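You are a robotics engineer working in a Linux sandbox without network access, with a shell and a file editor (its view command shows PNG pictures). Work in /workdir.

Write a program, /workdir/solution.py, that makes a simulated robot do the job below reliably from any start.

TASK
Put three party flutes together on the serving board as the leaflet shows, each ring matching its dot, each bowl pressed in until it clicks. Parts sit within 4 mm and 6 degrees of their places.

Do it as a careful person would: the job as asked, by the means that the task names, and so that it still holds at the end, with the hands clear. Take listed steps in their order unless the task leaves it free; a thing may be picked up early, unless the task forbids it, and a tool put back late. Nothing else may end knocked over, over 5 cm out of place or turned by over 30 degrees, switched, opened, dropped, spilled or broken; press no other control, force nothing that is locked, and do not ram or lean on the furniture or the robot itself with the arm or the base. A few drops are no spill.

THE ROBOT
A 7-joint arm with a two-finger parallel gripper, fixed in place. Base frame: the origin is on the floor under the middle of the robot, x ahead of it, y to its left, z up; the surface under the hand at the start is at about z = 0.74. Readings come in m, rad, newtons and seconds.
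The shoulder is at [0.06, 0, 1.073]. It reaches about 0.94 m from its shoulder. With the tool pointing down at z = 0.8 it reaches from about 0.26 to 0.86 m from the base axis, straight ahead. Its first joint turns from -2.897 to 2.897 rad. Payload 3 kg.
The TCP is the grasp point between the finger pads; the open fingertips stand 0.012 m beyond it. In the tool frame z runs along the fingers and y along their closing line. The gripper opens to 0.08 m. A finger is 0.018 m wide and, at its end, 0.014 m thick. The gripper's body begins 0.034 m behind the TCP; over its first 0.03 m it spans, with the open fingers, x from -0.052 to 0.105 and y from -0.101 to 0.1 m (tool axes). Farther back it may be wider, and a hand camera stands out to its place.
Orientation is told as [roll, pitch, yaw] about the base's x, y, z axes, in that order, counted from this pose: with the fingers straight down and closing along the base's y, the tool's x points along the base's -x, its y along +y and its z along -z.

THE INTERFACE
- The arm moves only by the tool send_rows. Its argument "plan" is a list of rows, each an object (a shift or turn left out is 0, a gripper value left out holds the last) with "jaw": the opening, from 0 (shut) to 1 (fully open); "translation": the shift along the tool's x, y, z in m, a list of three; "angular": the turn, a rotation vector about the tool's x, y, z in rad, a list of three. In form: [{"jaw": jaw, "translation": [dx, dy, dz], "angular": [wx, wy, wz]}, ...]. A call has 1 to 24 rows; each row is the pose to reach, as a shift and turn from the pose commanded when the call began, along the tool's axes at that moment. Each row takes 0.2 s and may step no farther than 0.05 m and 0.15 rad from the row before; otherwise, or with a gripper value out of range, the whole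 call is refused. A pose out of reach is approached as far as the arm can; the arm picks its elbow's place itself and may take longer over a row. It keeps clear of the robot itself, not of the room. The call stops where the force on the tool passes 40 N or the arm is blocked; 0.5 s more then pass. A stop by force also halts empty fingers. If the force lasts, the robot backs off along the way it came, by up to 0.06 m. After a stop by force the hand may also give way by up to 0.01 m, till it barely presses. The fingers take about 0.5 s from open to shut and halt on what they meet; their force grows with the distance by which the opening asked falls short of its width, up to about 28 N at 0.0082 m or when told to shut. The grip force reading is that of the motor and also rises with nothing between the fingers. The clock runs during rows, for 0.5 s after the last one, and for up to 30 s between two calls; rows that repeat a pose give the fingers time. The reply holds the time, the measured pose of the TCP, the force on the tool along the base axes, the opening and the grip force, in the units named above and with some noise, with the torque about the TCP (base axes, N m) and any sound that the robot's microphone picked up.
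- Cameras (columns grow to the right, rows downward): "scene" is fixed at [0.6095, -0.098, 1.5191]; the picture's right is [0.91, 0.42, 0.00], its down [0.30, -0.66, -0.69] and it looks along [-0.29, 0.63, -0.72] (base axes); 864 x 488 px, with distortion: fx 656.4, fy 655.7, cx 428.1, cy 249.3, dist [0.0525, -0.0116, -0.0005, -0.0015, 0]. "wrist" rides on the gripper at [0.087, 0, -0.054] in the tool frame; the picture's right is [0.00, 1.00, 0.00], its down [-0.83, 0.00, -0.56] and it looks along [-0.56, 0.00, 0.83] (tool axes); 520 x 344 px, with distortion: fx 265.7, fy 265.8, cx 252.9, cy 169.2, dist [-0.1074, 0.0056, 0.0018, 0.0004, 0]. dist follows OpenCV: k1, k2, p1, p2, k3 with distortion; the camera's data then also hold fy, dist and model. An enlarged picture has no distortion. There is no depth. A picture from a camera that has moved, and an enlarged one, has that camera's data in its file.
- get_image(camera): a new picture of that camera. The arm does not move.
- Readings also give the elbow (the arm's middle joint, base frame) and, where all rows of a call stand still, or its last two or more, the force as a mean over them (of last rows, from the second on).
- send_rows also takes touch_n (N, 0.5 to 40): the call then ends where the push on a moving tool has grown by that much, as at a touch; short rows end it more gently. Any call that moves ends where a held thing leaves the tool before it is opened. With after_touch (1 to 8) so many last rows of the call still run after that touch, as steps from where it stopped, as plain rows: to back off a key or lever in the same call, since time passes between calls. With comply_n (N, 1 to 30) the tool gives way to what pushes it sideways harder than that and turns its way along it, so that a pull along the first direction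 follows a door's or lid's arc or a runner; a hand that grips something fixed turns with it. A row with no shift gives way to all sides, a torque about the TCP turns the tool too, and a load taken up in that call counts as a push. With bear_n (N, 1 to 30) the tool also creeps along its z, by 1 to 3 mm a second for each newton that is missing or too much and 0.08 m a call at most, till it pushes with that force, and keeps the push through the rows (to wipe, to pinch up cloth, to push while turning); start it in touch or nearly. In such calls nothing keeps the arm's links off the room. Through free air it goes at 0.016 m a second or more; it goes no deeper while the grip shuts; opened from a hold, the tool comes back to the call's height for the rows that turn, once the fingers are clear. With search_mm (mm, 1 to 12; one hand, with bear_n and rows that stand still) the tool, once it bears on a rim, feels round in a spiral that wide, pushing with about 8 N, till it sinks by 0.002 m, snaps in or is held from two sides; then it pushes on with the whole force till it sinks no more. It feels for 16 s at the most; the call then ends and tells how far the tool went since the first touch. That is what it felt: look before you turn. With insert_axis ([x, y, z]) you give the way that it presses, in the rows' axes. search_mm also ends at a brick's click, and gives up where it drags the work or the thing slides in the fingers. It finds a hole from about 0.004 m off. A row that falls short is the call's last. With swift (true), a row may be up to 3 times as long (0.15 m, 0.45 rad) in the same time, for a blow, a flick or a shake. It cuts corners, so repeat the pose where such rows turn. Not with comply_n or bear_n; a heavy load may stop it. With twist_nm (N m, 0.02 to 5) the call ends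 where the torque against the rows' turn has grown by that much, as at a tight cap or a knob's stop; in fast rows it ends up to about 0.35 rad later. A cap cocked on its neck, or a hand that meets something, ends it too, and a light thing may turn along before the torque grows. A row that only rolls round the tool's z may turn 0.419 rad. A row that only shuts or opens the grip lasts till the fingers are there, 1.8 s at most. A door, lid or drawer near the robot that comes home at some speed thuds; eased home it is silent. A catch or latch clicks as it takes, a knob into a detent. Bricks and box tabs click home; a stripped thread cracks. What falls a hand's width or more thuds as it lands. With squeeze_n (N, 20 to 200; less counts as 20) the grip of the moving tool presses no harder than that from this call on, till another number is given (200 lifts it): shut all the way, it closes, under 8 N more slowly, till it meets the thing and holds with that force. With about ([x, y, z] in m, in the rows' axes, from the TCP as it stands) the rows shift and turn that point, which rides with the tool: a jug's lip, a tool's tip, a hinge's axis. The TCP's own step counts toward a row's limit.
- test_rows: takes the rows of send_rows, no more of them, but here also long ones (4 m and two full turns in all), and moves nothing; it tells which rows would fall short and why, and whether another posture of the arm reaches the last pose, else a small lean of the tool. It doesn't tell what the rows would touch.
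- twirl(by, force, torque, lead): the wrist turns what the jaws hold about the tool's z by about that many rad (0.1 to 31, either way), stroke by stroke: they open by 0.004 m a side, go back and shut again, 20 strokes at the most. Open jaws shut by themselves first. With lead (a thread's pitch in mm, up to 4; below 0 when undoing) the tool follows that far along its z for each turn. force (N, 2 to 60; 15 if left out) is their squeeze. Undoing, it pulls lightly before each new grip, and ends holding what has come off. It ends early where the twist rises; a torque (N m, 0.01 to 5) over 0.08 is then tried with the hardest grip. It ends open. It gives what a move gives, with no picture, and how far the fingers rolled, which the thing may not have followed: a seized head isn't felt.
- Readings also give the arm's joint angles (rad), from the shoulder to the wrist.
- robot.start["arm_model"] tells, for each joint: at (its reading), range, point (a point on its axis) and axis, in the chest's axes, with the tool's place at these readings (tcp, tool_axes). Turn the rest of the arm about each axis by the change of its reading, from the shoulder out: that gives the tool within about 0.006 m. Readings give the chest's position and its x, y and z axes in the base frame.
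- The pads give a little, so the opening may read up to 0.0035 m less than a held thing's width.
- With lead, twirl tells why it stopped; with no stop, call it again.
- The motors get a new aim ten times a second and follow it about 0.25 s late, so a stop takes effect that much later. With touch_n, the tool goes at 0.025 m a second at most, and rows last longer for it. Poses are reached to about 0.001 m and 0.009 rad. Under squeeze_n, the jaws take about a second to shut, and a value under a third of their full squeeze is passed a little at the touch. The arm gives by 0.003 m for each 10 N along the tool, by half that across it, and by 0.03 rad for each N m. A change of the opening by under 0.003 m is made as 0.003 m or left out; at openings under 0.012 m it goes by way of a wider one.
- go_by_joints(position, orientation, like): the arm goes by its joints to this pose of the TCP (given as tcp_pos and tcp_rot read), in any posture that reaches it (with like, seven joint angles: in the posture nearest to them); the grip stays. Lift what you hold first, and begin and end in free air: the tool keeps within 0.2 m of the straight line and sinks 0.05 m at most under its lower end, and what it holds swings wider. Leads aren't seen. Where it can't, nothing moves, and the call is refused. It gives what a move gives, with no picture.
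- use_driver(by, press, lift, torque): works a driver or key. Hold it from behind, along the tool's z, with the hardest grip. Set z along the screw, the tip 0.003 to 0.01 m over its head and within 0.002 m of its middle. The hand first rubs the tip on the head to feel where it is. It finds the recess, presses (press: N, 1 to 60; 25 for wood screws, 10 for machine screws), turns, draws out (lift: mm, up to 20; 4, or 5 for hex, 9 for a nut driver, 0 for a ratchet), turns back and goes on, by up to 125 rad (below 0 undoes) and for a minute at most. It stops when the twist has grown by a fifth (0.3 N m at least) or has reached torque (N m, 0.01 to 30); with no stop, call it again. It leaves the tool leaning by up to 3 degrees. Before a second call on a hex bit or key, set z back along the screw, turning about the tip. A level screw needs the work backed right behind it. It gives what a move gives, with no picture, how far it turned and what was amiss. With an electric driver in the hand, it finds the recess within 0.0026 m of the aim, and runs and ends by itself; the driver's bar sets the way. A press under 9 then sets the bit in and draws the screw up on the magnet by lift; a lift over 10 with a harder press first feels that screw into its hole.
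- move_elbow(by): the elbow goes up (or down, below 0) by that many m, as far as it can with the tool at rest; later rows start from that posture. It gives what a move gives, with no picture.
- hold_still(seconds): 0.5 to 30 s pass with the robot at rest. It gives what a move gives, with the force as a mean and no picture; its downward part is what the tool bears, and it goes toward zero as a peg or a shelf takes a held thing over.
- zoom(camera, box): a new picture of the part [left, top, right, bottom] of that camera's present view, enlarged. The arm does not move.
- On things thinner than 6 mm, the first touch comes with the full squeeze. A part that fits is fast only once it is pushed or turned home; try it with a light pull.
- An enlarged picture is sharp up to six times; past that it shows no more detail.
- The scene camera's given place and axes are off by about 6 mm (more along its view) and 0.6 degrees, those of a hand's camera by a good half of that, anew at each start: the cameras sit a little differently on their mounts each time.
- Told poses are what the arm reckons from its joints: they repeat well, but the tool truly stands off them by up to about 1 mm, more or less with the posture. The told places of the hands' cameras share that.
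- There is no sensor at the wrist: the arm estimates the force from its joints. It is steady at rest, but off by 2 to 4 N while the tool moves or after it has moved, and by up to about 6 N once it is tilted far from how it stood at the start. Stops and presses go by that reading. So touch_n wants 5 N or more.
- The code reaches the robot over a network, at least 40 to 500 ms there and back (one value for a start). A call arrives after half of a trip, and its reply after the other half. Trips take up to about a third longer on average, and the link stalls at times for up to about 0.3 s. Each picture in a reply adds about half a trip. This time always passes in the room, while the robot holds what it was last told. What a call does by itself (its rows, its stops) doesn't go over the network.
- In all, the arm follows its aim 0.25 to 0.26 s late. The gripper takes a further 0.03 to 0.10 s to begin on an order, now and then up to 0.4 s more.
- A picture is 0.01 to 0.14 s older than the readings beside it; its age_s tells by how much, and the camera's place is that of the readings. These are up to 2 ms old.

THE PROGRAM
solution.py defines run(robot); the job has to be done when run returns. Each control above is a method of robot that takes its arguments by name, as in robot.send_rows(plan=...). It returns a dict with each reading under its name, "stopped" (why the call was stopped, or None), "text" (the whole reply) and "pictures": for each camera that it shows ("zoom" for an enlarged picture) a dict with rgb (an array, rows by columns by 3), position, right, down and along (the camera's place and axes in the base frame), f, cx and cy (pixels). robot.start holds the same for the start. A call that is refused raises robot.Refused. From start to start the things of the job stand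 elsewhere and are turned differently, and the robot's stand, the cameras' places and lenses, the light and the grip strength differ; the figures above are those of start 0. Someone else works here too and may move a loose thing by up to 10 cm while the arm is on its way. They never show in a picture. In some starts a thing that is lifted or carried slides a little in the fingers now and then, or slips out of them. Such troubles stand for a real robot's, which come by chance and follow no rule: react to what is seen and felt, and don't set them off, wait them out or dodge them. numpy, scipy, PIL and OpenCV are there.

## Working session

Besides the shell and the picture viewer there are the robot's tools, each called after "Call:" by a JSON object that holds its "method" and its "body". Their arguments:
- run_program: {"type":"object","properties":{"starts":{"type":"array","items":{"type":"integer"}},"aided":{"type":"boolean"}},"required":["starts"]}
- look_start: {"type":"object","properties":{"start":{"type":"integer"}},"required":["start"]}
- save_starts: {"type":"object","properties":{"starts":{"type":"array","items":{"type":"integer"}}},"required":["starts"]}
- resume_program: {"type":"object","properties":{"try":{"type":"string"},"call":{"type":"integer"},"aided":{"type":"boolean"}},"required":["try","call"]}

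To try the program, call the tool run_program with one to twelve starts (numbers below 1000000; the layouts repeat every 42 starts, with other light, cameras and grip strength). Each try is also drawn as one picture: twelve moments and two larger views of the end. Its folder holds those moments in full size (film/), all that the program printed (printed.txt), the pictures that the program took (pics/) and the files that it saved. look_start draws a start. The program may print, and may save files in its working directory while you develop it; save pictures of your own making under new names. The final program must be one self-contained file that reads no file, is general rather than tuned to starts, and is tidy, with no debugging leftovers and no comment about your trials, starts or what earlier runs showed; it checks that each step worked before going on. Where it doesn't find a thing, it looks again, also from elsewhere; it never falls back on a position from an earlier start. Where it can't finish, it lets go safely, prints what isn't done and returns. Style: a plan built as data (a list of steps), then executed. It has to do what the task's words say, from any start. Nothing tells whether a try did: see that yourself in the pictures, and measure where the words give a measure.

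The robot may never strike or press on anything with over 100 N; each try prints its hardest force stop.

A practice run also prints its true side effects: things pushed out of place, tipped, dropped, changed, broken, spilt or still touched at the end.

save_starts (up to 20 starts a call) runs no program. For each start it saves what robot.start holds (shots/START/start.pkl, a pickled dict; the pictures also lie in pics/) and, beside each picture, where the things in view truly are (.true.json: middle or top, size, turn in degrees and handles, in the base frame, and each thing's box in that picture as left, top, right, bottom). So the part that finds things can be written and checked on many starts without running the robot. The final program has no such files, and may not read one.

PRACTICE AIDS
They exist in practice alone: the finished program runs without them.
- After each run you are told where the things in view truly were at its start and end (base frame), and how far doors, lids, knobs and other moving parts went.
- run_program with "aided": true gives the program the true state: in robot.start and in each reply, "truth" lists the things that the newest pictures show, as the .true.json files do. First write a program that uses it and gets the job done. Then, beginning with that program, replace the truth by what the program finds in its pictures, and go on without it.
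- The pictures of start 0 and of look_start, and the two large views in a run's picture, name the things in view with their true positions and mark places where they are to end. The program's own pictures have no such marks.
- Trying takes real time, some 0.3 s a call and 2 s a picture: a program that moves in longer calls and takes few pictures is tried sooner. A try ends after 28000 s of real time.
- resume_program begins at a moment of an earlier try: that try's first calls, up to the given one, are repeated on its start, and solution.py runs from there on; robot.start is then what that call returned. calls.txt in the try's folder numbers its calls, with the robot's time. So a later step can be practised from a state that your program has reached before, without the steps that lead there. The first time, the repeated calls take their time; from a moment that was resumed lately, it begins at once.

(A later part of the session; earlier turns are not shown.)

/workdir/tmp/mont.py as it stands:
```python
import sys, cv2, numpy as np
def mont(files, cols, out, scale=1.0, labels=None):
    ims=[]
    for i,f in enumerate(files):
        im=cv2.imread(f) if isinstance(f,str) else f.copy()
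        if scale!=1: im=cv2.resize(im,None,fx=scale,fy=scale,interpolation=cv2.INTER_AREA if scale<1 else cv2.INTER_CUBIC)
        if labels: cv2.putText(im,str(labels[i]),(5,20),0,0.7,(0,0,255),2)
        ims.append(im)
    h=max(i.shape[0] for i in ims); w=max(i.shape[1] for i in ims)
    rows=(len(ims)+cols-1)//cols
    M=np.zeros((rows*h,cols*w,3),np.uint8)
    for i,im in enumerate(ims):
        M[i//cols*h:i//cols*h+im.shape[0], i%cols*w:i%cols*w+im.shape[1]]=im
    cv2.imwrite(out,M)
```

```bash
cd /workdir; cat > tmp/summ.py <<'E'
import json,glob,pickle,numpy as np,os
for s in range(42):
    if not os.path.exists(f'shots/{s}/start.pkl'): continue
    d=pickle.load(open(f'shots/{s}/start.pkl','rb'))
    print(s,'tcp',d['tcp_pos'],d['tcp_rot'],'chest',d['chest position'],np.round(d['chest axes'][0],2),'cam',d['pictures']['scene']['position'],d['pictures']['scene']['f'],d['pictures']['wrist']['f'])
    f=f'shots/{s}/pics/000_scene.true.json'
    if os.path.exists(f):
        T=json.load(open(f))['things']
        print('    ',' '.join(f"{t['name'].split()[-1][:4]}({t['centre'][0]:.2f},{t['centre'][1]:.2f})"+(f"y{t['yaw']:.0f}" if 'board' in t['name'] or 'leaf' in t['name'] else '') for t in T))
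        print('    ',{t['name'].split()[-1]:(t['size'],t['foot_top_z'][0]) for t in T if t['name'].split()[-1] in ('board','foot','ring','bowl')})
E
python3 tmp/summ.py
```

```text
0 tcp [0.0062, 0.433, 1.0686] [0.0, 0.0, 0.005] chest [-0.0, 0.0, 1.073] [ 1. -0.  0.] cam [ 0.6095 -0.098   1.5191] 656.4 265.7
1 tcp [0.51, 0.153, 1.0093] [0.0, 0.0, 0.0] chest [-0.0, 0.0, 1.0728] [1. 0. 0.] cam [0.4327 0.866  1.4236] 548.2 265.7
     boar(0.47,0.13)y7 foot(0.44,0.26) ring(0.51,0.00) foot(0.53,0.49) ring(0.34,0.32) foot(0.56,0.27) ring(0.59,0.38) bowl(0.46,-0.08) bowl(0.60,-0.17) bowl(0.58,-0.07) leaf(0.88,0.17)y-98
     {'board': ([0.27, 0.104, 0.018], 0.74), 'foot': ([0.057, 0.057, 0.032], 0.74), 'ring': ([0.031, 0.031, 0.011], 0.74), 'bowl': ([0.048, 0.048, 0.152], 0.74)}
2 tcp [0.3702, 0.243, 1.0882] [0.0, 0.0, 0.0] chest [-0.0002, 0.0002, 1.0732] [ 1. -0.  0.] cam [-0.1237  0.7579  1.4746] 652.0 265.7
3 tcp [0.4154, -0.2508, 1.054] [0.0, 0.0, 0.0] chest [-0.0, -0.0, 1.0731] [1. 0. 0.] cam [0.2036 1.0745 1.6041] 656.4 265.7
     boar(0.41,0.02)y-174 foot(0.68,0.25) ring(0.46,0.17) foot(0.43,0.46) ring(0.71,0.03) foot(0.50,0.34) ring(0.64,-0.17) bowl(0.45,-0.11) bowl(0.47,-0.24) bowl(0.67,-0.04) lett(0.59,-0.42) lett(0.59,-0.50) lett(0.59,-0.58)
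     {'board': ([0.27, 0.104, 0.018], 0.74), 'foot': ([0.057, 0.057, 0.032], 0.74), 'ring': ([0.031, 0.031, 0.011], 0.74), 'bowl': ([0.048, 0.048, 0.152], 0.74)}
4 tcp [0.4427, -0.2751, 1.0647] [0.0, 0.0, 0.0] chest [-0.0001, 0.0, 1.0728] [1. 0. 0.] cam [0.1801 0.4361 1.5556] 656.4 265.7
5 tcp [0.4286, 0.0459, 1.0799] [0.0, 0.0, 0.0] chest [-0.0002, 0.0001, 1.073] [1. 0. 0.] cam [ 0.1454 -0.5043  1.5236] 538.4 265.7
     boar(0.42,0.26)y77 foot(0.75,0.32) ring(0.44,-0.28) foot(0.67,0.20) ring(0.67,0.11) foot(0.62,0.31) ring(0.57,0.06) bowl(0.51,-0.12) bowl(0.63,-0.20) bowl(0.69,0.00)
     {'board': ([0.27, 0.104, 0.018], 0.74), 'foot': ([0.057, 0.057, 0.032], 0.74), 'ring': ([0.031, 0.031, 0.011], 0.74), 'bowl': ([0.048, 0.048, 0.152], 0.74)}
6 tcp [0.5333, 0.0167, 1.0516] [-0.002, 0.0, 0.0] chest [-0.0001, 0.0, 1.0729] [ 1. -0.  0.] cam [ 0.2546 -0.3518  1.3392] 656.4 265.7
7 tcp [0.286, 0.4431, 1.0277] [0.0, 0.0, 0.0] chest [0.0002, 0.0001, 1.0731] [ 1. -0.  0.] cam [ 0.6222 -0.4845  1.5862] 656.4 265.7
     boar(0.38,0.43)y92 foot(0.14,0.60) ring(0.55,0.58) foot(0.25,0.71) ring(0.67,0.48) foot(0.42,0.68) ring(0.34,0.76) bowl(0.55,0.31) bowl(0.72,0.34) bowl(0.61,0.52)
     {'board': ([0.27, 0.104, 0.018], 0.74), 'foot': ([0.057, 0.057, 0.032], 0.74), 'ring': ([0.031, 0.031, 0.011], 0.74), 'bowl': ([0.048, 0.048, 0.152], 0.74)}
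8 tcp [0.5023, 0.0034, 1.073] [-0.002, 0.001, 0.0] chest [-0.0001, 0.0002, 1.073] [1. 0. 0.] cam [-0.2754  0.6576  1.3911] 624.3 265.7
     boar(0.49,0.53)y-62 foot(0.24,0.66) ring(0.68,0.30) foot(0.33,0.70) ring(0.30,0.46) foot(0.44,0.78) ring(0.67,0.53) bowl(0.48,0.30) bowl(0.60,0.29) bowl(0.69,0.39)
     {'board': ([0.27, 0.104, 0.018], 0.74), 'foot': ([0.057, 0.057, 0.032], 0.74), 'ring': ([0.031, 0.031, 0.011], 0.74), 'bowl': ([0.048, 0.048, 0.152], 0.74)}
9 tcp [0.4367, 0.0753, 1.0885] [0.0, 0.0, 0.0] chest [-0.0001, -0.0, 1.0729] [1. 0. 0.] cam [-0.383   0.8446  1.4249] 543.0 265.7
10 tcp [0.4194, 0.0916, 1.0757] [0.0, 0.0, 0.0] chest [-0.0, 0.0001, 1.073] [1. 0. 0.] cam [-0.3019  0.6533  1.8576] 656.4 265.7
11 tcp [0.4272, -0.0444, 1.0854] [0.0, 0.0, 0.0] chest [0.0001, -0.0, 1.073] [1. 0. 0.] cam [0.1208 0.544  1.5748] 502.5 265.7
     boar(0.45,0.08)y-170 foot(0.45,0.41) ring(0.72,-0.24) foot(0.54,0.35) ring(0.64,0.22) foot(0.67,0.41) ring(0.59,-0.23) bowl(0.48,-0.09) bowl(0.53,-0.17) bowl(0.67,-0.06)
     {'board': ([0.27, 0.104, 0.018], 0.74), 'foot': ([0.057, 0.057, 0.032], 0.74), 'ring': ([0.031, 0.031, 0.011], 0.74), 'bowl': ([0.048, 0.048, 0.152], 0.74)}
12 tcp [0.476, 0.0958, 1.0461] [0.0, 0.0, 0.0] chest [0.0, -0.0001, 1.073] [1. 0. 0.] cam [-0.6789  0.6449  1.6153] 656.4 265.7
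13 tcp [0.4911, -0.0007, 0.9882] [0.0, 0.0, 0.0] chest [-0.0, -0.0, 1.0729] [1. 0. 0.] cam [0.1927 0.7788 1.4663] 598.1 265.7
14 tcp [0.3902, 0.3087, 1.0381] [0.0, 0.0, 0.0] chest [0.0001, 0.0001, 1.073] [1. 0. 0.] cam [-0.3224  0.2317  1.6203] 632.7 265.7
     boar(0.22,0.63)y-1 foot(0.21,0.75) ring(0.48,0.67) foot(0.17,0.46) ring(0.01,0.83) foot(-0.15,0.73) ring(0.26,0.46) bowl(0.39,0.50) bowl(0.47,0.56) bowl(0.42,0.75)
     {'board': ([0.27, 0.104, 0.018], 0.74), 'foot': ([0.057, 0.057, 0.032], 0.74), 'ring': ([0.031, 0.031, 0.011], 0.74), 'bowl': ([0.048, 0.048, 0.152], 0.74)}
15 tcp [0.4901, 0.0872, 1.0368] [0.0, 0.0, 0.0] chest [0.0002, 0.0001, 1.0731] [1. 0. 0.] cam [ 0.1714 -0.4762  1.5809] 610.1 265.7
16 tcp [0.5363, 0.0226, 0.9997] [0.0, 0.0, 0.0] chest [0.0002, -0.0, 1.0732] [1. 0. 0.] cam [0.2798 1.0541 1.6811] 656.4 265.7
     boar(0.58,0.13)y101 foot(0.47,0.44) ring(0.51,0.31) foot(0.69,0.46) ring(0.72,0.24) foot(0.61,0.34) ring(0.61,-0.06) bowl(0.43,0.03) bowl(0.51,-0.10) bowl(0.69,-0.09) leaf(0.92,0.13)y-93
     {'board': ([0.27, 0.104, 0.018], 0.74), 'foot': ([0.057, 0.057, 0.032], 0.74), 'ring': ([0.031, 0.031, 0.011], 0.74), 'bowl': ([0.048, 0.048, 0.152], 0.74)}
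17 tcp [0.433, -0.1389, 1.0653] [0.0, -0.002, 0.0] chest [0.0001, 0.0, 1.073] [1. 0. 0.] cam [0.2125 1.0092 1.5621] 656.4 265.7
18 tcp [0.3993, 0.2757, 1.0389] [0.0, 0.0, 0.0] chest [-0.0, 0.0001, 1.0731] [1. 0. 0.] cam [ 0.2185 -0.6349  1.3245] 656.4 265.7
19 tcp [0.1799, 0.4959, 1.0407] [0.0, 0.0, 0.0] chest [-0.0002, 0.0, 1.0731] [ 1. -0.  0.] cam [ 0.5806 -0.3739  1.6939] 656.4 265.7
     boar(0.31,0.47)y-152 foot(0.21,0.60) ring(0.39,0.33) foot(0.32,0.76) ring(0.50,0.44) foot(0.17,0.73) ring(0.63,0.47) bowl(0.46,0.36) bowl(0.52,0.26) bowl(0.55,0.53)
     {'board': ([0.27, 0.104, 0.018], 0.74), 'foot': ([0.057, 0.057, 0.032], 0.74), 'ring': ([0.031, 0.031, 0.011], 0.74), 'bowl': ([0.048, 0.048, 0.152], 0.74)}
20 tcp [0.1914, 0.4293, 1.0882] [0.0, 0.0, 0.0] chest [-0.0002, 0.0002, 1.0731] [ 1. -0.  0.] cam [-0.1719  0.8714  1.3729] 613.7 265.7
21 tcp [0.3527, 0.332, 1.0417] [-0.002, 0.0, 0.0] chest [-0.0001, -0.0001, 1.0728] [1. 0. 0.] cam [ 0.2429 -0.4215  1.5787] 646.3 265.7
22 tcp [0.4488, 0.3268, 1.0788] [0.0, 0.0, 0.0] chest [-0.0, -0.0001, 1.073] [ 1. -0.  0.] cam [-0.3397  0.7128  1.4797] 601.4 265.7
     boar(0.27,0.47)y-135 foot(0.15,0.79) ring(0.43,0.67) foot(0.21,0.64) ring(0.17,0.52) foot(0.32,0.68) ring(0.13,0.48) bowl(0.48,0.50) bowl(0.54,0.31) bowl(0.58,0.42) lett(0.75,0.22)
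     {'board': ([0.27, 0.104, 0.018], 0.74), 'foot': ([0.057, 0.057, 0.032], 0.74), 'ring': ([0.031, 0.031, 0.011], 0.74), 'bowl': ([0.048, 0.048, 0.152], 0.74)}
23 tcp [0.289, 0.398, 1.0453] [0.0, 0.0, -0.002] chest [0.0, -0.0, 1.0731] [ 1. -0.  0.] cam [ 0.7361 -0.358   1.6383] 656.4 265.7
     boar(0.40,0.48)y-45 foot(0.23,0.39) ring(0.42,0.61) foot(0.16,0.54) ring(0.43,0.71) foot(0.34,0.73) ring(0.55,0.53) bowl(0.37,0.31) bowl(0.55,0.27) bowl(0.59,0.42)
     {'board': ([0.27, 0.104, 0.018], 0.74), 'foot': ([0.057, 0.057, 0.032], 0.74), 'ring': ([0.031, 0.031, 0.011], 0.74), 'bowl': ([0.048, 0.048, 0.152], 0.74)}
24 tcp [0.4412, 0.1989, 1.0186] [0.0, 0.002, -0.002] chest [-0.0, 0.0, 1.0731] [1. 0. 0.] cam [-0.0187 -0.509   1.512 ] 656.4 265.7
25 tcp [0.4158, -0.1713, 1.0276] [0.0, 0.0, 0.0] chest [0.0001, 0.0, 1.0729] [1. 0. 0.] cam [0.1504 0.3557 1.5712] 579.2 265.7
26 tcp [0.1053, 0.5402, 1.0377] [0.002, 0.002, 0.0] chest [-0.0001, 0.0002, 1.073] [ 1. -0.  0.] cam [ 0.3524 -0.151   1.5284] 629.9 265.7
     boar(0.33,0.39)y-77 foot(0.20,0.61) ring(0.60,0.54) foot(0.37,0.63) ring(0.50,0.49) foot(0.24,0.72) ring(0.54,0.45) bowl(0.51,0.30) bowl(0.65,0.27) bowl(0.64,0.38)
     {'board': ([0.27, 0.104, 0.018], 0.74), 'foot': ([0.057, 0.057, 0.032], 0.74), 'ring': ([0.031, 0.031, 0.011], 0.74), 'bowl': ([0.048, 0.048, 0.152], 0.74)}
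27 tcp [0.1265, 0.4406, 1.0624] [0.001, 0.0, 0.0] chest [-0.0002, 0.0003, 1.073] [1. 0. 0.] cam [ 0.8021 -0.2423  1.9134] 656.4 265.7
     boar(0.38,0.52)y-46 foot(0.27,0.45) ring(0.75,0.33) foot(0.23,0.81) ring(0.14,0.52) foot(0.44,0.62) ring(0.38,0.66) bowl(0.37,0.36) bowl(0.50,0.32) bowl(0.56,0.37)
     {'board': ([0.27, 0.104, 0.018], 0.74), 'foot': ([0.057, 0.057, 0.032], 0.74), 'ring': ([0.031, 0.031, 0.011], 0.74), 'bowl': ([0.048, 0.048, 0.152], 0.74)}
28 tcp [0.3686, 0.3153, 1.0847] [0.0, 0.0, -0.002] chest [-0.0001, 0.0001, 1.073] [1. 0. 0.] cam [ 0.199  -0.3234  1.6023] 578.2 265.7
     boar(0.56,0.03)y169 foot(0.38,0.33) ring(0.72,0.16) foot(0.55,0.24) ring(0.66,0.17) foot(0.41,0.21) ring(0.47,0.32) bowl(0.41,-0.13) bowl(0.51,-0.22) bowl(0.64,-0.10)
     {'board': ([0.27, 0.104, 0.018], 0.74), 'foot': ([0.057, 0.057, 0.032], 0.74), 'ring': ([0.031, 0.031, 0.011], 0.74), 'bowl': ([0.048, 0.048, 0.152], 0.74)}
29 tcp [0.5284, 0.0413, 1.0346] [0.0, 0.0, 0.0] chest [0.0, -0.0001, 1.0729] [1. 0. 0.] cam [ 0.2953 -0.7812  1.3784] 656.4 265.7
30 tcp [0.4564, 0.1648, 1.0412] [0.0, 0.0, 0.0] chest [-0.0, -0.0, 1.073] [1. 0. 0.] cam [ 0.1896 -0.6276  1.3841] 656.4 265.7
     boar(0.46,0.06)y115 foot(0.54,0.35) ring(0.65,-0.00) foot(0.69,0.34) ring(0.55,-0.21) foot(0.70,0.22) ring(0.71,-0.13) bowl(0.65,-0.06) bowl(0.57,-0.29) bowl(0.73,-0.07)
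     {'board': ([0.27, 0.104, 0.018], 0.74), 'foot': ([0.057, 0.057, 0.032], 0.74), 'ring': ([0.031, 0.031, 0.011], 0.74), 'bowl': ([0.048, 0.048, 0.152], 0.74)}
31 tcp [0.4175, 0.0704, 1.0115] [0.0, -0.002, -0.003] chest [0.0001, 0.0002, 1.0729] [1. 0. 0.] cam [-0.1515  0.6489  1.5662] 656.4 265.7
     boar(0.40,0.49)y-43 foot(0.22,0.44) ring(0.30,0.33) foot(0.44,0.63) ring(0.33,0.41) foot(0.34,0.73) ring(0.58,0.54) bowl(0.47,0.27) bowl(0.58,0.24) bowl(0.57,0.34) lett(0.79,0.19)
     {'board': ([0.27, 0.104, 0.018], 0.74), 'foot': ([0.057, 0.057, 0.032], 0.74), 'ring': ([0.031, 0.031, 0.011], 0.74), 'bowl': ([0.048, 0.048, 0.152], 0.74)}
32 tcp [0.1843, 0.4816, 1.0263] [0.0, 0.0, 0.0] chest [0.0, -0.0001, 1.0729] [ 1. -0.  0.] cam [0.3528 0.059  1.5421] 629.0 265.7
33 tcp [0.3551, 0.3982, 1.0423] [0.0, 0.0, 0.002] chest [-0.0, -0.0001, 1.073] [1. 0. 0.] cam [ 0.348  -0.5537  1.4129] 656.4 265.7
     boar(0.60,0.10)y93 foot(0.72,0.25) ring(0.82,-0.16) foot(0.77,0.37) ring(0.68,0.33) foot(0.85,0.17) ring(0.82,0.01) bowl(0.60,-0.09) bowl(0.67,-0.17) bowl(0.80,-0.08)
     {'board': ([0.27, 0.104, 0.018], 0.74), 'foot': ([0.057, 0.057, 0.032], 0.74), 'ring': ([0.031, 0.031, 0.011], 0.74), 'bowl': ([0.048, 0.048, 0.152], 0.74)}
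34 tcp [0.44, 0.2051, 1.0537] [0.0, -0.002, 0.002] chest [0.0, -0.0002, 1.0731] [1. 0. 0.] cam [ 0.1006 -0.3257  1.5266] 656.4 265.7
     boar(0.53,0.17)y-90 foot(0.41,0.05) ring(0.56,-0.05) foot(0.58,0.43) ring(0.50,0.52) foot(0.69,0.29) ring(0.32,0.26) bowl(0.49,-0.03) bowl(0.50,-0.13) bowl(0.66,0.07)
     {'board': ([0.27, 0.104, 0.018], 0.74), 'foot': ([0.057, 0.057, 0.032], 0.74), 'ring': ([0.031, 0.031, 0.011], 0.74), 'bowl': ([0.048, 0.048, 0.152], 0.74)}
35 tcp [0.479, 0.08, 1.0417] [0.0, 0.0, 0.0] chest [0.0, -0.0001, 1.0729] [1. 0. 0.] cam [0.069  0.872  1.4412] 638.7 265.7
36 tcp [0.3891, 0.1601, 1.0121] [0.0, 0.0, 0.0] chest [0.0001, 0.0001, 1.0729] [1. 0. 0.] cam [-0.2956  0.9069  1.4115] 537.5 265.7
     boar(0.38,0.58)y-44 foot(0.52,0.66) ring(0.32,0.48) foot(0.10,0.77) ring(0.35,0.76) foot(0.24,0.74) ring(0.48,0.27) bowl(0.39,0.42) bowl(0.63,0.37) bowl(0.60,0.46)
     {'board': ([0.27, 0.104, 0.018], 0.74), 'foot': ([0.057, 0.057, 0.032], 0.74), 'ring': ([0.031, 0.031, 0.011], 0.74), 'bowl': ([0.048, 0.048, 0.152], 0.74)}
37 tcp [0.0345, 0.5065, 1.0798] [-0.002, 0.003, 0.002] chest [-0.0001, -0.0001, 1.073] [1. 0. 0.] cam [ 0.6782 -0.2844  1.719 ] 656.4 265.7
     boar(0.39,0.59)y-132 foot(0.26,0.74) ring(0.44,0.49) foot(0.16,0.48) ring(0.58,0.58) foot(0.11,0.67) ring(0.54,0.38) bowl(0.52,0.48) bowl(0.52,0.26) bowl(0.63,0.49)
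     {'board': ([0.27, 0.104, 0.018], 0.74), 'foot': ([0.057, 0.057, 0.032], 0.74), 'ring': ([0.031, 0.031, 0.011], 0.74), 'bowl': ([0.048, 0.048, 0.152], 0.74)}
38 tcp [0.3177, 0.4606, 1.0695] [-0.002, 0.0, 0.0] chest [-0.0, 0.0001, 1.0734] [1. 0. 0.] cam [ 0.3617 -0.0771  1.6221] 624.0 265.7
39 tcp [0.3913, 0.2095, 0.9913] [0.0, -0.002, 0.002] chest [-0.0001, -0.0, 1.0729] [ 1. -0.  0.] cam [-0.6983  0.7538  2.0202] 656.4 265.7
     boar(0.38,0.36)y18 foot(0.17,0.63) ring(0.67,0.23) foot(0.38,0.70) ring(0.33,0.55) foot(0.53,0.59) ring(0.45,0.65) bowl(0.53,0.22) bowl(0.69,0.38) bowl(0.66,0.47)
     {'board': ([0.27, 0.104, 0.018], 0.74), 'foot': ([0.057, 0.057, 0.032], 0.74), 'ring': ([0.031, 0.031, 0.011], 0.74), 'bowl': ([0.048, 0.048, 0.152], 0.74)}
```

Call:
{"method": "look_start", "body": {"start": 1}}

```text
clock: 0.0
tcp_pos: [0.51, 0.153, 1.0093]
tcp_rot: [0.0, 0.0, 0.0]
ft_force: [0.0, 0.0, 0.0]
torque: [0.0, 0.0, 0.0]
grip_width: 0.08
gripper_force: 0.1
joint angles: [0.325, -0.136, 0.003, 2.398, 0.0, 0.88, 0.328]
elbow: [0.0971, 0.013, 1.397]
chest position: [-0.0, 0.0, 1.0728]
chest axes: [[1.0, 0.0, 0.0], [0.0, 1.0, 0.0], [0.0, 0.0, 1.0]]
pictures: runs/004_start1/pics/000_scene.png, runs/004_start1/pics/000_wrist.png
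```

View /workdir/runs/004_start1/pics/000_scene.png

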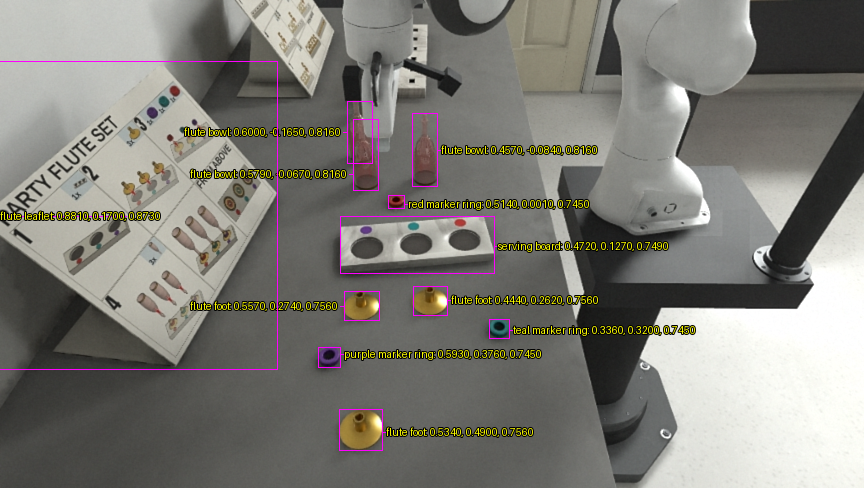

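Call:
{"method": "save_starts", "body": {"starts": [40,41]}}

```text
shots/40: start.pkl, pics/000_scene.true.json, pics/000_wrist.true.json
shots/41: start.pkl, 
```

```bash
cd /workdir; cat > solution.py <<'E'
import numpy as np
def run(robot):
    print(robot.start.keys())
    print(robot.start.get('truth'))
    for box in ([140,100,360,320],[370,130,520,270],[370,210,460,320],[270,310,460,430],[340,320,385,360],[405,320,445,355]):
        r=robot.zoom(camera='scene',box=box)
        print(r['text']); print({k:(v if k!='rgb' else v.shape) for k,v in r['pictures']['zoom'].items()})
    r=robot.zoom(camera='wrist',box=[200,100,300,200])
    print(r['text']); print({k:(v if k!='rgb' else v.shape) for k,v in r['pictures']['zoom'].items()})
    r=robot.send_rows(plan=[{'translation':[0,0,-0.01]}])
    print(r.keys(), r['text'], r['pictures'].keys())
    r=robot.get_image(camera='wrist')
    print(r.keys(), r['text'], r['pictures'].keys())
    r=robot.test_rows(plan=[{'angular':[0,1.5,0]},{'angular':[0,1.5,0],'translation':[-0.9,0,0]}])
    print(r.keys(), r['text'])
    print([m for m in dir(robot) if not m.startswith('_')])
E
```

```text
(no output)
```

Call:
{"method": "run_program", "body": {"starts": [16], "aided": true}}

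```text
start 16: the program ran to its end; ended at 6 s after 10 calls; force stops 0; side effects: none; picture: runs/006_start16/film.png
truly, at the start (base frame, m): serving board middle [0.58, 0.131, 0.749], turned 101.0 degrees; flute foot middle [0.473, 0.44, 0.756], turned -171.0 degrees; red marker ring middle [0.506, 0.314, 0.745], turned -173.0 degrees; flute foot middle [0.687, 0.455, 0.756], turned -112.0 degrees; teal marker ring middle [0.725, 0.237, 0.745], turned 110.0 degrees; flute foot middle [0.615, 0.343, 0.756], turned 40.0 degrees; purple marker ring middle [0.613, -0.059, 0.745], turned 50.0 degrees; flute bowl middle [0.429, 0.028, 0.816], turned -69.0 degrees; flute bowl middle [0.511, -0.104, 0.816], turned -69.0 degrees; flute bowl middle [0.69, -0.085, 0.816], turned -61.0 degrees; flute leaflet middle [0.918, 0.126, 0.873], turned -93.0 degrees
truly, at the end (base frame, m): serving board middle [0.58, 0.131, 0.749], turned 101.0 degrees; flute foot middle [0.473, 0.44, 0.756], turned -171.0 degrees; red marker ring middle [0.506, 0.314, 0.745], turned -173.0 degrees; flute foot middle [0.687, 0.455, 0.756], turned -112.0 degrees; teal marker ring middle [0.725, 0.237, 0.745], turned 110.0 degrees; flute foot middle [0.615, 0.343, 0.756], turned 40.0 degrees; purple marker ring middle [0.613, -0.059, 0.745], turned 50.0 degrees; flute bowl middle [0.429, 0.028, 0.816], turned -69.0 degrees; flute bowl middle [0.511, -0.104, 0.816], turned -69.0 degrees; flute bowl middle [0.69, -0.085, 0.816], turned -61.0 degrees; flute leaflet middle [0.918, 0.126, 0.873], turned -93.0 degrees
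.42 times; it has an f, cx and cy of its own
{'position': array([0.2798, 1.0541, 1.6811]), 'right': array([-0.9537, -0.3007,  0.    ]), 'down': array([-0.2019,  0.6403, -0.7411]), 'along': array([ 0.2229, -0.7068, -0.6714]), 'f': 2900.0, 'cx': 489.7, 'cy': 173.6, 'age_s': 0.118, 'rgb': (486, 864, 3)}
4.06 times; it has an f, cx and cy of its own
{'position': array([0.2798, 1.0541, 1.6811]), 'right': array([-0.9537, -0.3007,  0.    ]), 'down': array([-0.2019,  0.6403, -0.7411]), 'along': array([ 0.2229, -0.7068, -0.6714]), 'f': 2666.4, 'cx': 686.9, 'cy': -246.1, 'age_s': 0.119, 'rgb': (486, 864, 3)}
12.15 times; it has an f, cx and cy of its own
{'position': array([0.2798, 1.0541, 1.6811]), 'right': array([-0.9537, -0.3007,  0.    ]), 'down': array([-0.2019,  0.6403, -0.7411]), 'along': array([ 0.2229, -0.7068, -0.6714]), 'f': 7972.1, 'cx': 1227.0, 'cy': -857.8, 'age_s': 0.127, 'rgb': (486, 864, 3)}
13.90 times; it has an f, cx and cy of its own
{'position': array([0.2798, 1.0541, 1.6811]), 'right': array([-0.9537, -0.3007,  0.    ]), 'down': array([-0.2019,  0.6403, -0.7411]), 'along': array([ 0.2229, -0.7068, -0.6714]), 'f': 9126.9, 'cx': 474.5, 'cy': -983.1, 'age_s': 0.134, 'rgb': (486, 864, 3)}
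3.43 times; it has an f, cx and cy of its own
{'position': array([0.4495, 0.0225, 1.0527]), 'right': array([0.001 , 1.    , 0.0022]), 'down': array([ 0.8263, -0.0021,  0.5632]), 'along': array([ 0.5632,  0.0013, -0.8263]), 'f': 911.4, 'cx': 270.2, 'cy': 240.6, 'age_s': 0.11, 'rgb': (347, 520, 3)}
dict_keys(['stopped', 'text', 'clock', 'tcp_pos', 'tcp_rot', 'ft_force', 'torque', 'grip_width', 'gripper_force', 'joint angles', 'elbow', "joints allow a turn about the tool's z of", 'chest position', 'chest axes', 'truth', 'pictures']) clock: 4.8
tcp_pos: [0.5364, 0.0225, 1.01]
tcp_rot: [0.0, -0.002, 0.0]
ft_force: [1.9, 0.6, -1.1]
torque: [0.0, 0.05, 0.18]
grip_width: 0.0801
gripper_force: 0.0
joint angles: [0.038, -0.133, 0.009, 2.393, 0.002, 0.881, 0.047]
elbow: [0.1, 0.0021, 1.3969]
joints allow a turn about the tool's z of: [2.094, -3.665]
chest position: [0.0002, -0.0, 1.0732]
chest axes: [[1.0, 0.0, 0.0], [0.0, 1.0, 0.0], [0.0, 0.0, 1.0]] dict_keys([])
dict_keys(['stopped', 'text', 'taken', 'truth', 'pictures']) taken dict_keys(['wrist'])
dict_keys(['stopped', 'text', 'would fall short', 'truth', 'pictures']) would fall short: row 2 (row 2: the arm is stretched; short by 0.858 m and 0.0 rad; no clear posture reaches the last pose from here)
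['Refused', 'start']
```

```bash
cd /workdir; ls runs/006_start16 runs/006_start16/pics; head -c 1500 runs/006_start16/printed.txt; cat runs/006_start16/calls.txt; python3 -c "
import sys,glob; sys.path.insert(0,'tmp')
from mont import mont
f=sorted(glob.glob('runs/006_start16/pics/*zoom*.png'))
mont(f[:6],2,'tmp/m1.png')
"
```

```text
runs/006_start16:
calls.txt
film
film.png
pics
printed.txt
solution.py

runs/006_start16/pics:
000_scene.json
000_scene.png
000_wrist.json
000_wrist.png
001_zoom.json
001_zoom.png
002_zoom.json
002_zoom.png
003_zoom.json
003_zoom.png
004_zoom.json
004_zoom.png
005_zoom.json
005_zoom.png
006_zoom.json
006_zoom.png
007_zoom.json
007_zoom.png
009_wrist.json
009_wrist.png
dict_keys(['stopped', 'text', 'clock', 'tcp_pos', 'tcp_rot', 'ft_force', 'torque', 'grip_width', 'gripper_force', 'joint angles', 'elbow', 'chest position', 'chest axes', 'truth', 'pictures', 'arm_model'])
[{'name': 'serving board', 'centre': [0.58, 0.131, 0.749], 'size': [0.27, 0.104, 0.018], 'yaw': 101.0, 'tilt': 0, 'foot_top_z': [0.74, 0.758]}, {'name': 'flute foot', 'centre': [0.473, 0.44, 0.756], 'size': [0.057, 0.057, 0.032], 'yaw': -171.0, 'tilt': 0, 'foot_top_z': [0.74, 0.772]}, {'name': 'red marker ring', 'centre': [0.506, 0.314, 0.745], 'size': [0.031, 0.031, 0.011], 'yaw': -173.0, 'tilt': 0, 'foot_top_z': [0.74, 0.751]}, {'name': 'flute foot', 'centre': [0.687, 0.455, 0.756], 'size': [0.057, 0.057, 0.032], 'yaw': -112.0, 'tilt': 0, 'foot_top_z': [0.74, 0.772]}, {'name': 'teal marker ring', 'centre': [0.725, 0.237, 0.745], 'size': [0.031, 0.031, 0.011], 'yaw': 110.0, 'tilt': 0, 'foot_top_z': [0.74, 0.751]}, {'name': 'flute foot', 'centre': [0.615, 0.343, 0.756], 'size': [0.057, 0.057, 0.032], 'yaw': 40.0, 'tilt': 0, 'foot_top_z': [0.74, 0.772]}, {'name': 'purple marker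 ring', 'centre': [0.613, -0.059, 0.745], 'size': [0.031, 0.031, 0.011], 'yaw': 50.0, 'tilt': 0, 'foot_top_z': [0.74, 0.751]}, {'name': 'flute bowl', 'centre': [0.429, 0.028, 0.816], 'size': [0.048, 0.048, 0.152], 'yaw': -69.0, 'tilt': 180, 'foot_top_z': [0.74, 0.892]}, {'name': 'flute bowl', 'centre': [0.511, -0.104, 0.816], 'size': [0.048, 0.048, 0.152], 'yaw': -69.0, 'tilt': 180, 'foot_top_z': [0.741 0.2 s zoom
2 0.8 s zoom
3 1.3 s zoom
4 1.8 s zoom
5 2.5 s zoom
6 3.0 s zoom
7 3.5 s zoom
8 4.8 s send_rows
9 5.1 s get_image
10 5.7 s test_rows
```

View /workdir/tmp/m1.png

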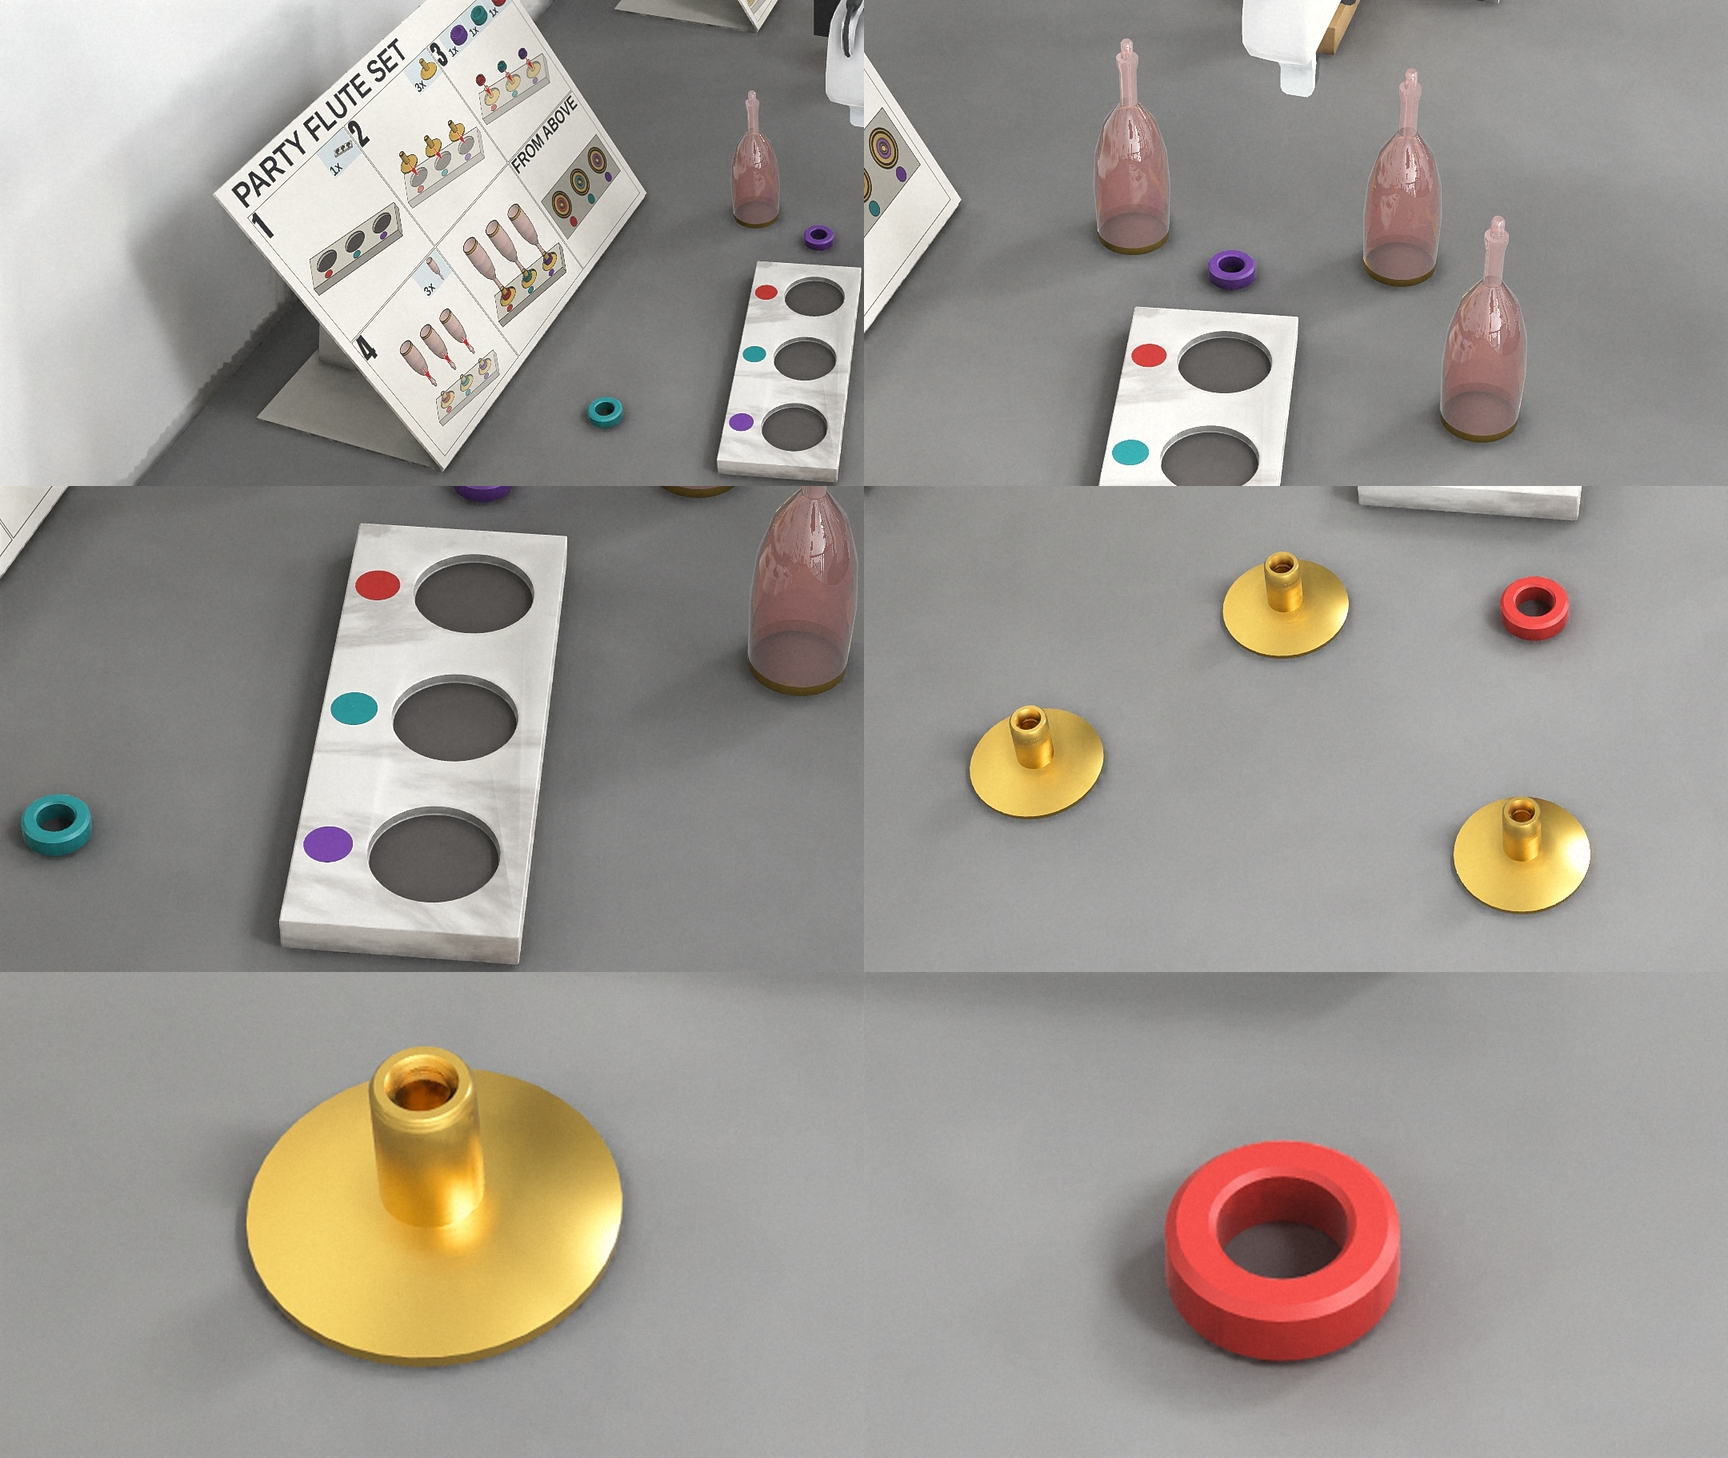

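```bash
cd /workdir; mkdir -p dev; cat > dev/base.py <<'E'
import pickle
import numpy as np, cv2
from scipy.spatial.transform import Rotation
DOWN = np.diag([-1.0, 1.0, -1.0])
def rot(v): return Rotation.from_rotvec(v).as_matrix()
def rotvec(R): return Rotation.from_matrix(R).as_rotvec()
def unit(v): v=np.asarray(v,float); return v/np.linalg.norm(v)
def from_rpy(a): return Rotation.from_euler('xyz', a).as_matrix() @ DOWN
def to_rpy(R):
    import warnings
    with warnings.catch_warnings():
        warnings.simplefilter('ignore')
        return Rotation.from_matrix(R @ DOWN).as_euler('xyz')
def down(yaw, lean=0.0): return rot([0,0,yaw]) @ DOWN @ rot([0,lean,0])
class Kin:
    def __init__(s, start):
        m=start['arm_model']; C=np.array(start['chest axes']).T; o=np.array(start['chest position'])
        s.at=np.array(m['at']); s.lo,s.hi=np.array(m['range']).T
        s.pt=np.array(m['point'])@C.T+o; s.ax=np.array([unit(C@a) for a in m['axis']])
        s.tcp=C@m['tcp']+o; s.R=Rotation.from_matrix(C@np.array(m['tool_axes']).T).as_matrix()
    def frames(s,q):
        R=np.eye(3); t=np.zeros(3); out=[]
        for i in range(7):
            Q=rot(s.ax[i]*(q[i]-s.at[i])); t=t+R@(s.pt[i]-Q@s.pt[i]); R=R@Q; out.append((R,t))
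        return out
    def fk(s,q):
        R,t=s.frames(q)[-1]; return R@s.tcp+t, R@s.R
    def ik(s,p,Rt,q0,n=100):
        q=np.array(q0,float)
        for k in range(n):
            F=s.frames(q); R,t=F[-1]; x=R@s.tcp+t
            e=np.r_[p-x,rotvec(Rt@(R@s.R).T)*0.3]
            if np.abs(e).max()<1e-5: return q
            J=np.array([np.r_[np.cross(R@a,x-(R@c+t)),0.3*R@a] for (R,t),a,c in zip(F,s.ax,s.pt)]).T
            d=J.T@np.linalg.solve(J@J.T+1e-4*np.eye(6),e)
            q=np.clip(q+d/max(1,np.abs(d).max()/0.3),s.lo+0.05,s.hi-0.05)
class Arm:
    def __init__(s,robot):
        s.r=robot; s.take(robot.start); s.kin=Kin(robot.start); s.log=[]
    def take(s,r):
        s.last=r; s.p=np.array(r['tcp_pos']); s.R=from_rpy(r['tcp_rot']); s.q=np.array(r['joint angles']); return r
    def move(s,p,R=None,jaw=None,step=0.04,turn=0.13,hold=0,**kw):
        R=s.R if R is None else R
        while True:
            d=s.R.T@(np.array(p)-s.p); w=rotvec(s.R.T@R)
            n=max(1,int(np.ceil(max(np.linalg.norm(d)/step,np.linalg.norm(w)/turn))))
            rows=[{'translation':(d*k/n).tolist(),'angular':(w*k/n).tolist()} for k in range(1,min(n,24-hold)+1)]
            rows+=[dict(rows[-1]) for _ in range(hold)]
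            if jaw is not None:
                for r in rows: r['jaw']=jaw
            r=s.take(s.r.send_rows(plan=rows,**kw))
            if r['stopped'] or n<=24-hold: return r
    def jaw(s,w,**kw): return s.take(s.r.send_rows(plan=[{'jaw':w/0.08}],**kw))
    def joints(s,q):
        p,R=s.kin.fk(q)
        return s.take(s.r.go_by_joints(position=p.tolist(),orientation=to_rpy(R).tolist(),like=list(map(float,q))))
    def pic(s,cam,box=None,tag=''):
        r=s.r.get_image(camera=cam) if box is None else s.r.zoom(camera=cam,box=[int(b) for b in box])
        P=dict(r['pictures'][cam if box is None else 'zoom']); P.update(cam=cam,tag=tag,p=s.p,R=s.R,q=s.q,w=s.last['grip_width'],truth=r.get('truth'))
        s.log.append(P); return P
    def save(s): pickle.dump(s.log,open('log.pkl','wb'))
    def say(s,t=''):
        r=s.last; print(t,r['clock'],'p',r['tcp_pos'],'rot',r['tcp_rot'],'F',r['ft_force'],'T',r['torque'],'w',r['grip_width'],r['gripper_force'],'q',r['joint angles'],r['stopped'],{k:v for k,v in r.items() if k not in STD})
STD=['stopped', 'text', 'clock', 'tcp_pos', 'tcp_rot', 'ft_force', 'torque', 'grip_width', 'gripper_force', 'joint angles', 'elbow', "joints allow a turn about the tool's z of", 'chest position', 'chest axes', 'truth', 'pictures','arm_model']
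def proj(P,X):
    X=np.asarray(X,float); c=(X-P['position'])@np.array([P['right'],P['down'],P['along']]).T
    x,y=c[...,0]/c[...,2],c[...,1]/c[...,2]
    if 'dist' in P:
        k1,k2,p1,p2,k3=P['dist']; r=x*x+y*y; g=1+k1*r+k2*r*r
        x,y=x*g+2*p1*x*y+p2*(r+2*x*x),y*g+p1*(r+2*y*y)+2*p2*x*y
    return np.stack([P['f']*x+P['cx'],P.get('fy',P['f'])*y+P['cy']],-1)
def boxat(P,X,half):
    u=proj(P,X); h=half*P['f']/((np.array(X)-P['position'])@P['along']); H,W=P['rgb'].shape[:2]
    return [max(0,u[0]-h),max(0,u[1]-h),min(W,u[0]+h),min(H,u[1]+h)]
E
cat > dev/e1.py <<'E'
def run(robot):
    A=Arm(robot); S=robot.start['pictures']['scene']
    p=np.array([0.48,0.40,1.02])
    v=unit(p+[0,0,0.05]-S['position'])
    z=unit(np.array([0,0,-1.0])-v*(-v[2]))
    R=np.array([np.cross(-v,z),-v,z]).T
    A.move(p,R); A.say('side')
    A.pic('scene',boxat(S,A.p-0.07*z,0.11),'side'); A.pic('scene',None,'side')
    A.pic('scene',boxat(S,A.p-0.01*z,0.04),'side')
    A.move(p,R@rot([0,0,-np.pi/2])); A.say('front')
    A.pic('scene',boxat(S,A.p-0.07*z,0.11),'front'); A.pic('scene',boxat(S,A.p-0.01*z,0.04),'front')
    A.move(p,R); A.move(p,R@rot([0,0,np.pi/2])); A.say('back')
    A.pic('scene',boxat(S,A.p-0.07*z,0.11),'back')
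    A.save()
E
cat dev/base.py dev/e1.py > solution.py
```

```text
(no output)
```

Call:
{"method": "run_program", "body": {"starts": [1], "aided": true}}

```text
start 1: the program ran to its end; ended at 16 s after 10 calls; force stops 0; side effects: none; picture: runs/007_start1/film.png
truly, at the start (base frame, m): serving board middle [0.472, 0.127, 0.749], turned 7.0 degrees; flute foot middle [0.444, 0.262, 0.756], turned 141.0 degrees; red marker ring middle [0.514, 0.001, 0.745], turned -84.0 degrees; flute foot middle [0.534, 0.49, 0.756], turned -18.0 degrees; teal marker ring middle [0.336, 0.32, 0.745], turned -5.0 degrees; flute foot middle [0.557, 0.274, 0.756], turned 63.0 degrees; purple marker ring middle [0.593, 0.376, 0.745], turned -35.0 degrees; flute bowl middle [0.457, -0.084, 0.816], turned -68.0 degrees; flute bowl middle [0.6, -0.165, 0.816], turned -122.0 degrees; flute bowl middle [0.579, -0.067, 0.816], turned -96.0 degrees; flute leaflet middle [0.881, 0.17, 0.873], turned -98.0 degrees
truly, at the end (base frame, m): serving board middle [0.472, 0.127, 0.749], turned 7.0 degrees; flute foot middle [0.444, 0.262, 0.756], turned 141.0 degrees; red marker ring middle [0.514, 0.001, 0.745], turned -84.0 degrees; flute foot middle [0.534, 0.49, 0.756], turned -18.0 degrees; teal marker ring middle [0.336, 0.32, 0.745], turned -5.0 degrees; flute foot middle [0.557, 0.274, 0.756], turned 63.0 degrees; purple marker ring middle [0.593, 0.376, 0.745], turned -35.0 degrees
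side 2.1 p [0.4796, 0.4007, 1.0201] rot [0.644, -0.004, 0.098] F [0.5, 1.0, -0.5] T [-0.09, -0.12, 0.06] w 0.08 0.1 q [0.539, 0.051, 0.141, 2.246, 0.916, 0.674, -0.11] None {}
front 7.0 p [0.4803, 0.3987, 1.0201] rot [0.0, -0.646, 1.679] F [0.7, 1.0, 0.4] T [-0.15, -0.09, -0.1] w 0.08 0.0 q [0.496, 0.054, 0.178, 2.243, 0.913, 0.686, -1.691] None {}
back 15.1 p [0.4796, 0.4005, 1.0199] rot [0.004, 0.647, -1.464] F [0.6, 0.9, 3.0] T [-0.27, -0.19, 0.16] w 0.08 0.0 q [0.531, 0.054, 0.147, 2.243, 0.918, 0.681, 1.452] None {}
```

```bash
cd /workdir; ls runs/007_start1; cat > tmp/v1.py <<'E'
import sys; sys.path[:0]=['dev','tmp']
from base import *; from mont import mont
L=pickle.load(open('runs/007_start1/log.pkl','rb'))
ims=[]
for P in L:
    im=P['rgb'][...,::-1].copy()
    if 'dist' not in P:
        a=0 if P['tag']=='side' else 1
        for u in np.arange(-0.12,0.121,0.02):
            for z in np.arange(-0.18,0.021,0.02):
                X=P['p']+P['R'][:,a]*u+P['R'][:,2]*z
                c=proj(P,X); cv2.circle(im,tuple(int(round(x)) for x in c),2,(0,0,255) if abs(u)>1e-6 and abs(z)>1e-6 else (255,0,0),-1)
    ims.append(im)
mont(ims,2,'tmp/m1.png')
E
python3 tmp/v1.py
```

```text
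calls.txt
film
film.png
log.pkl
pics
printed.txt
solution.py
```

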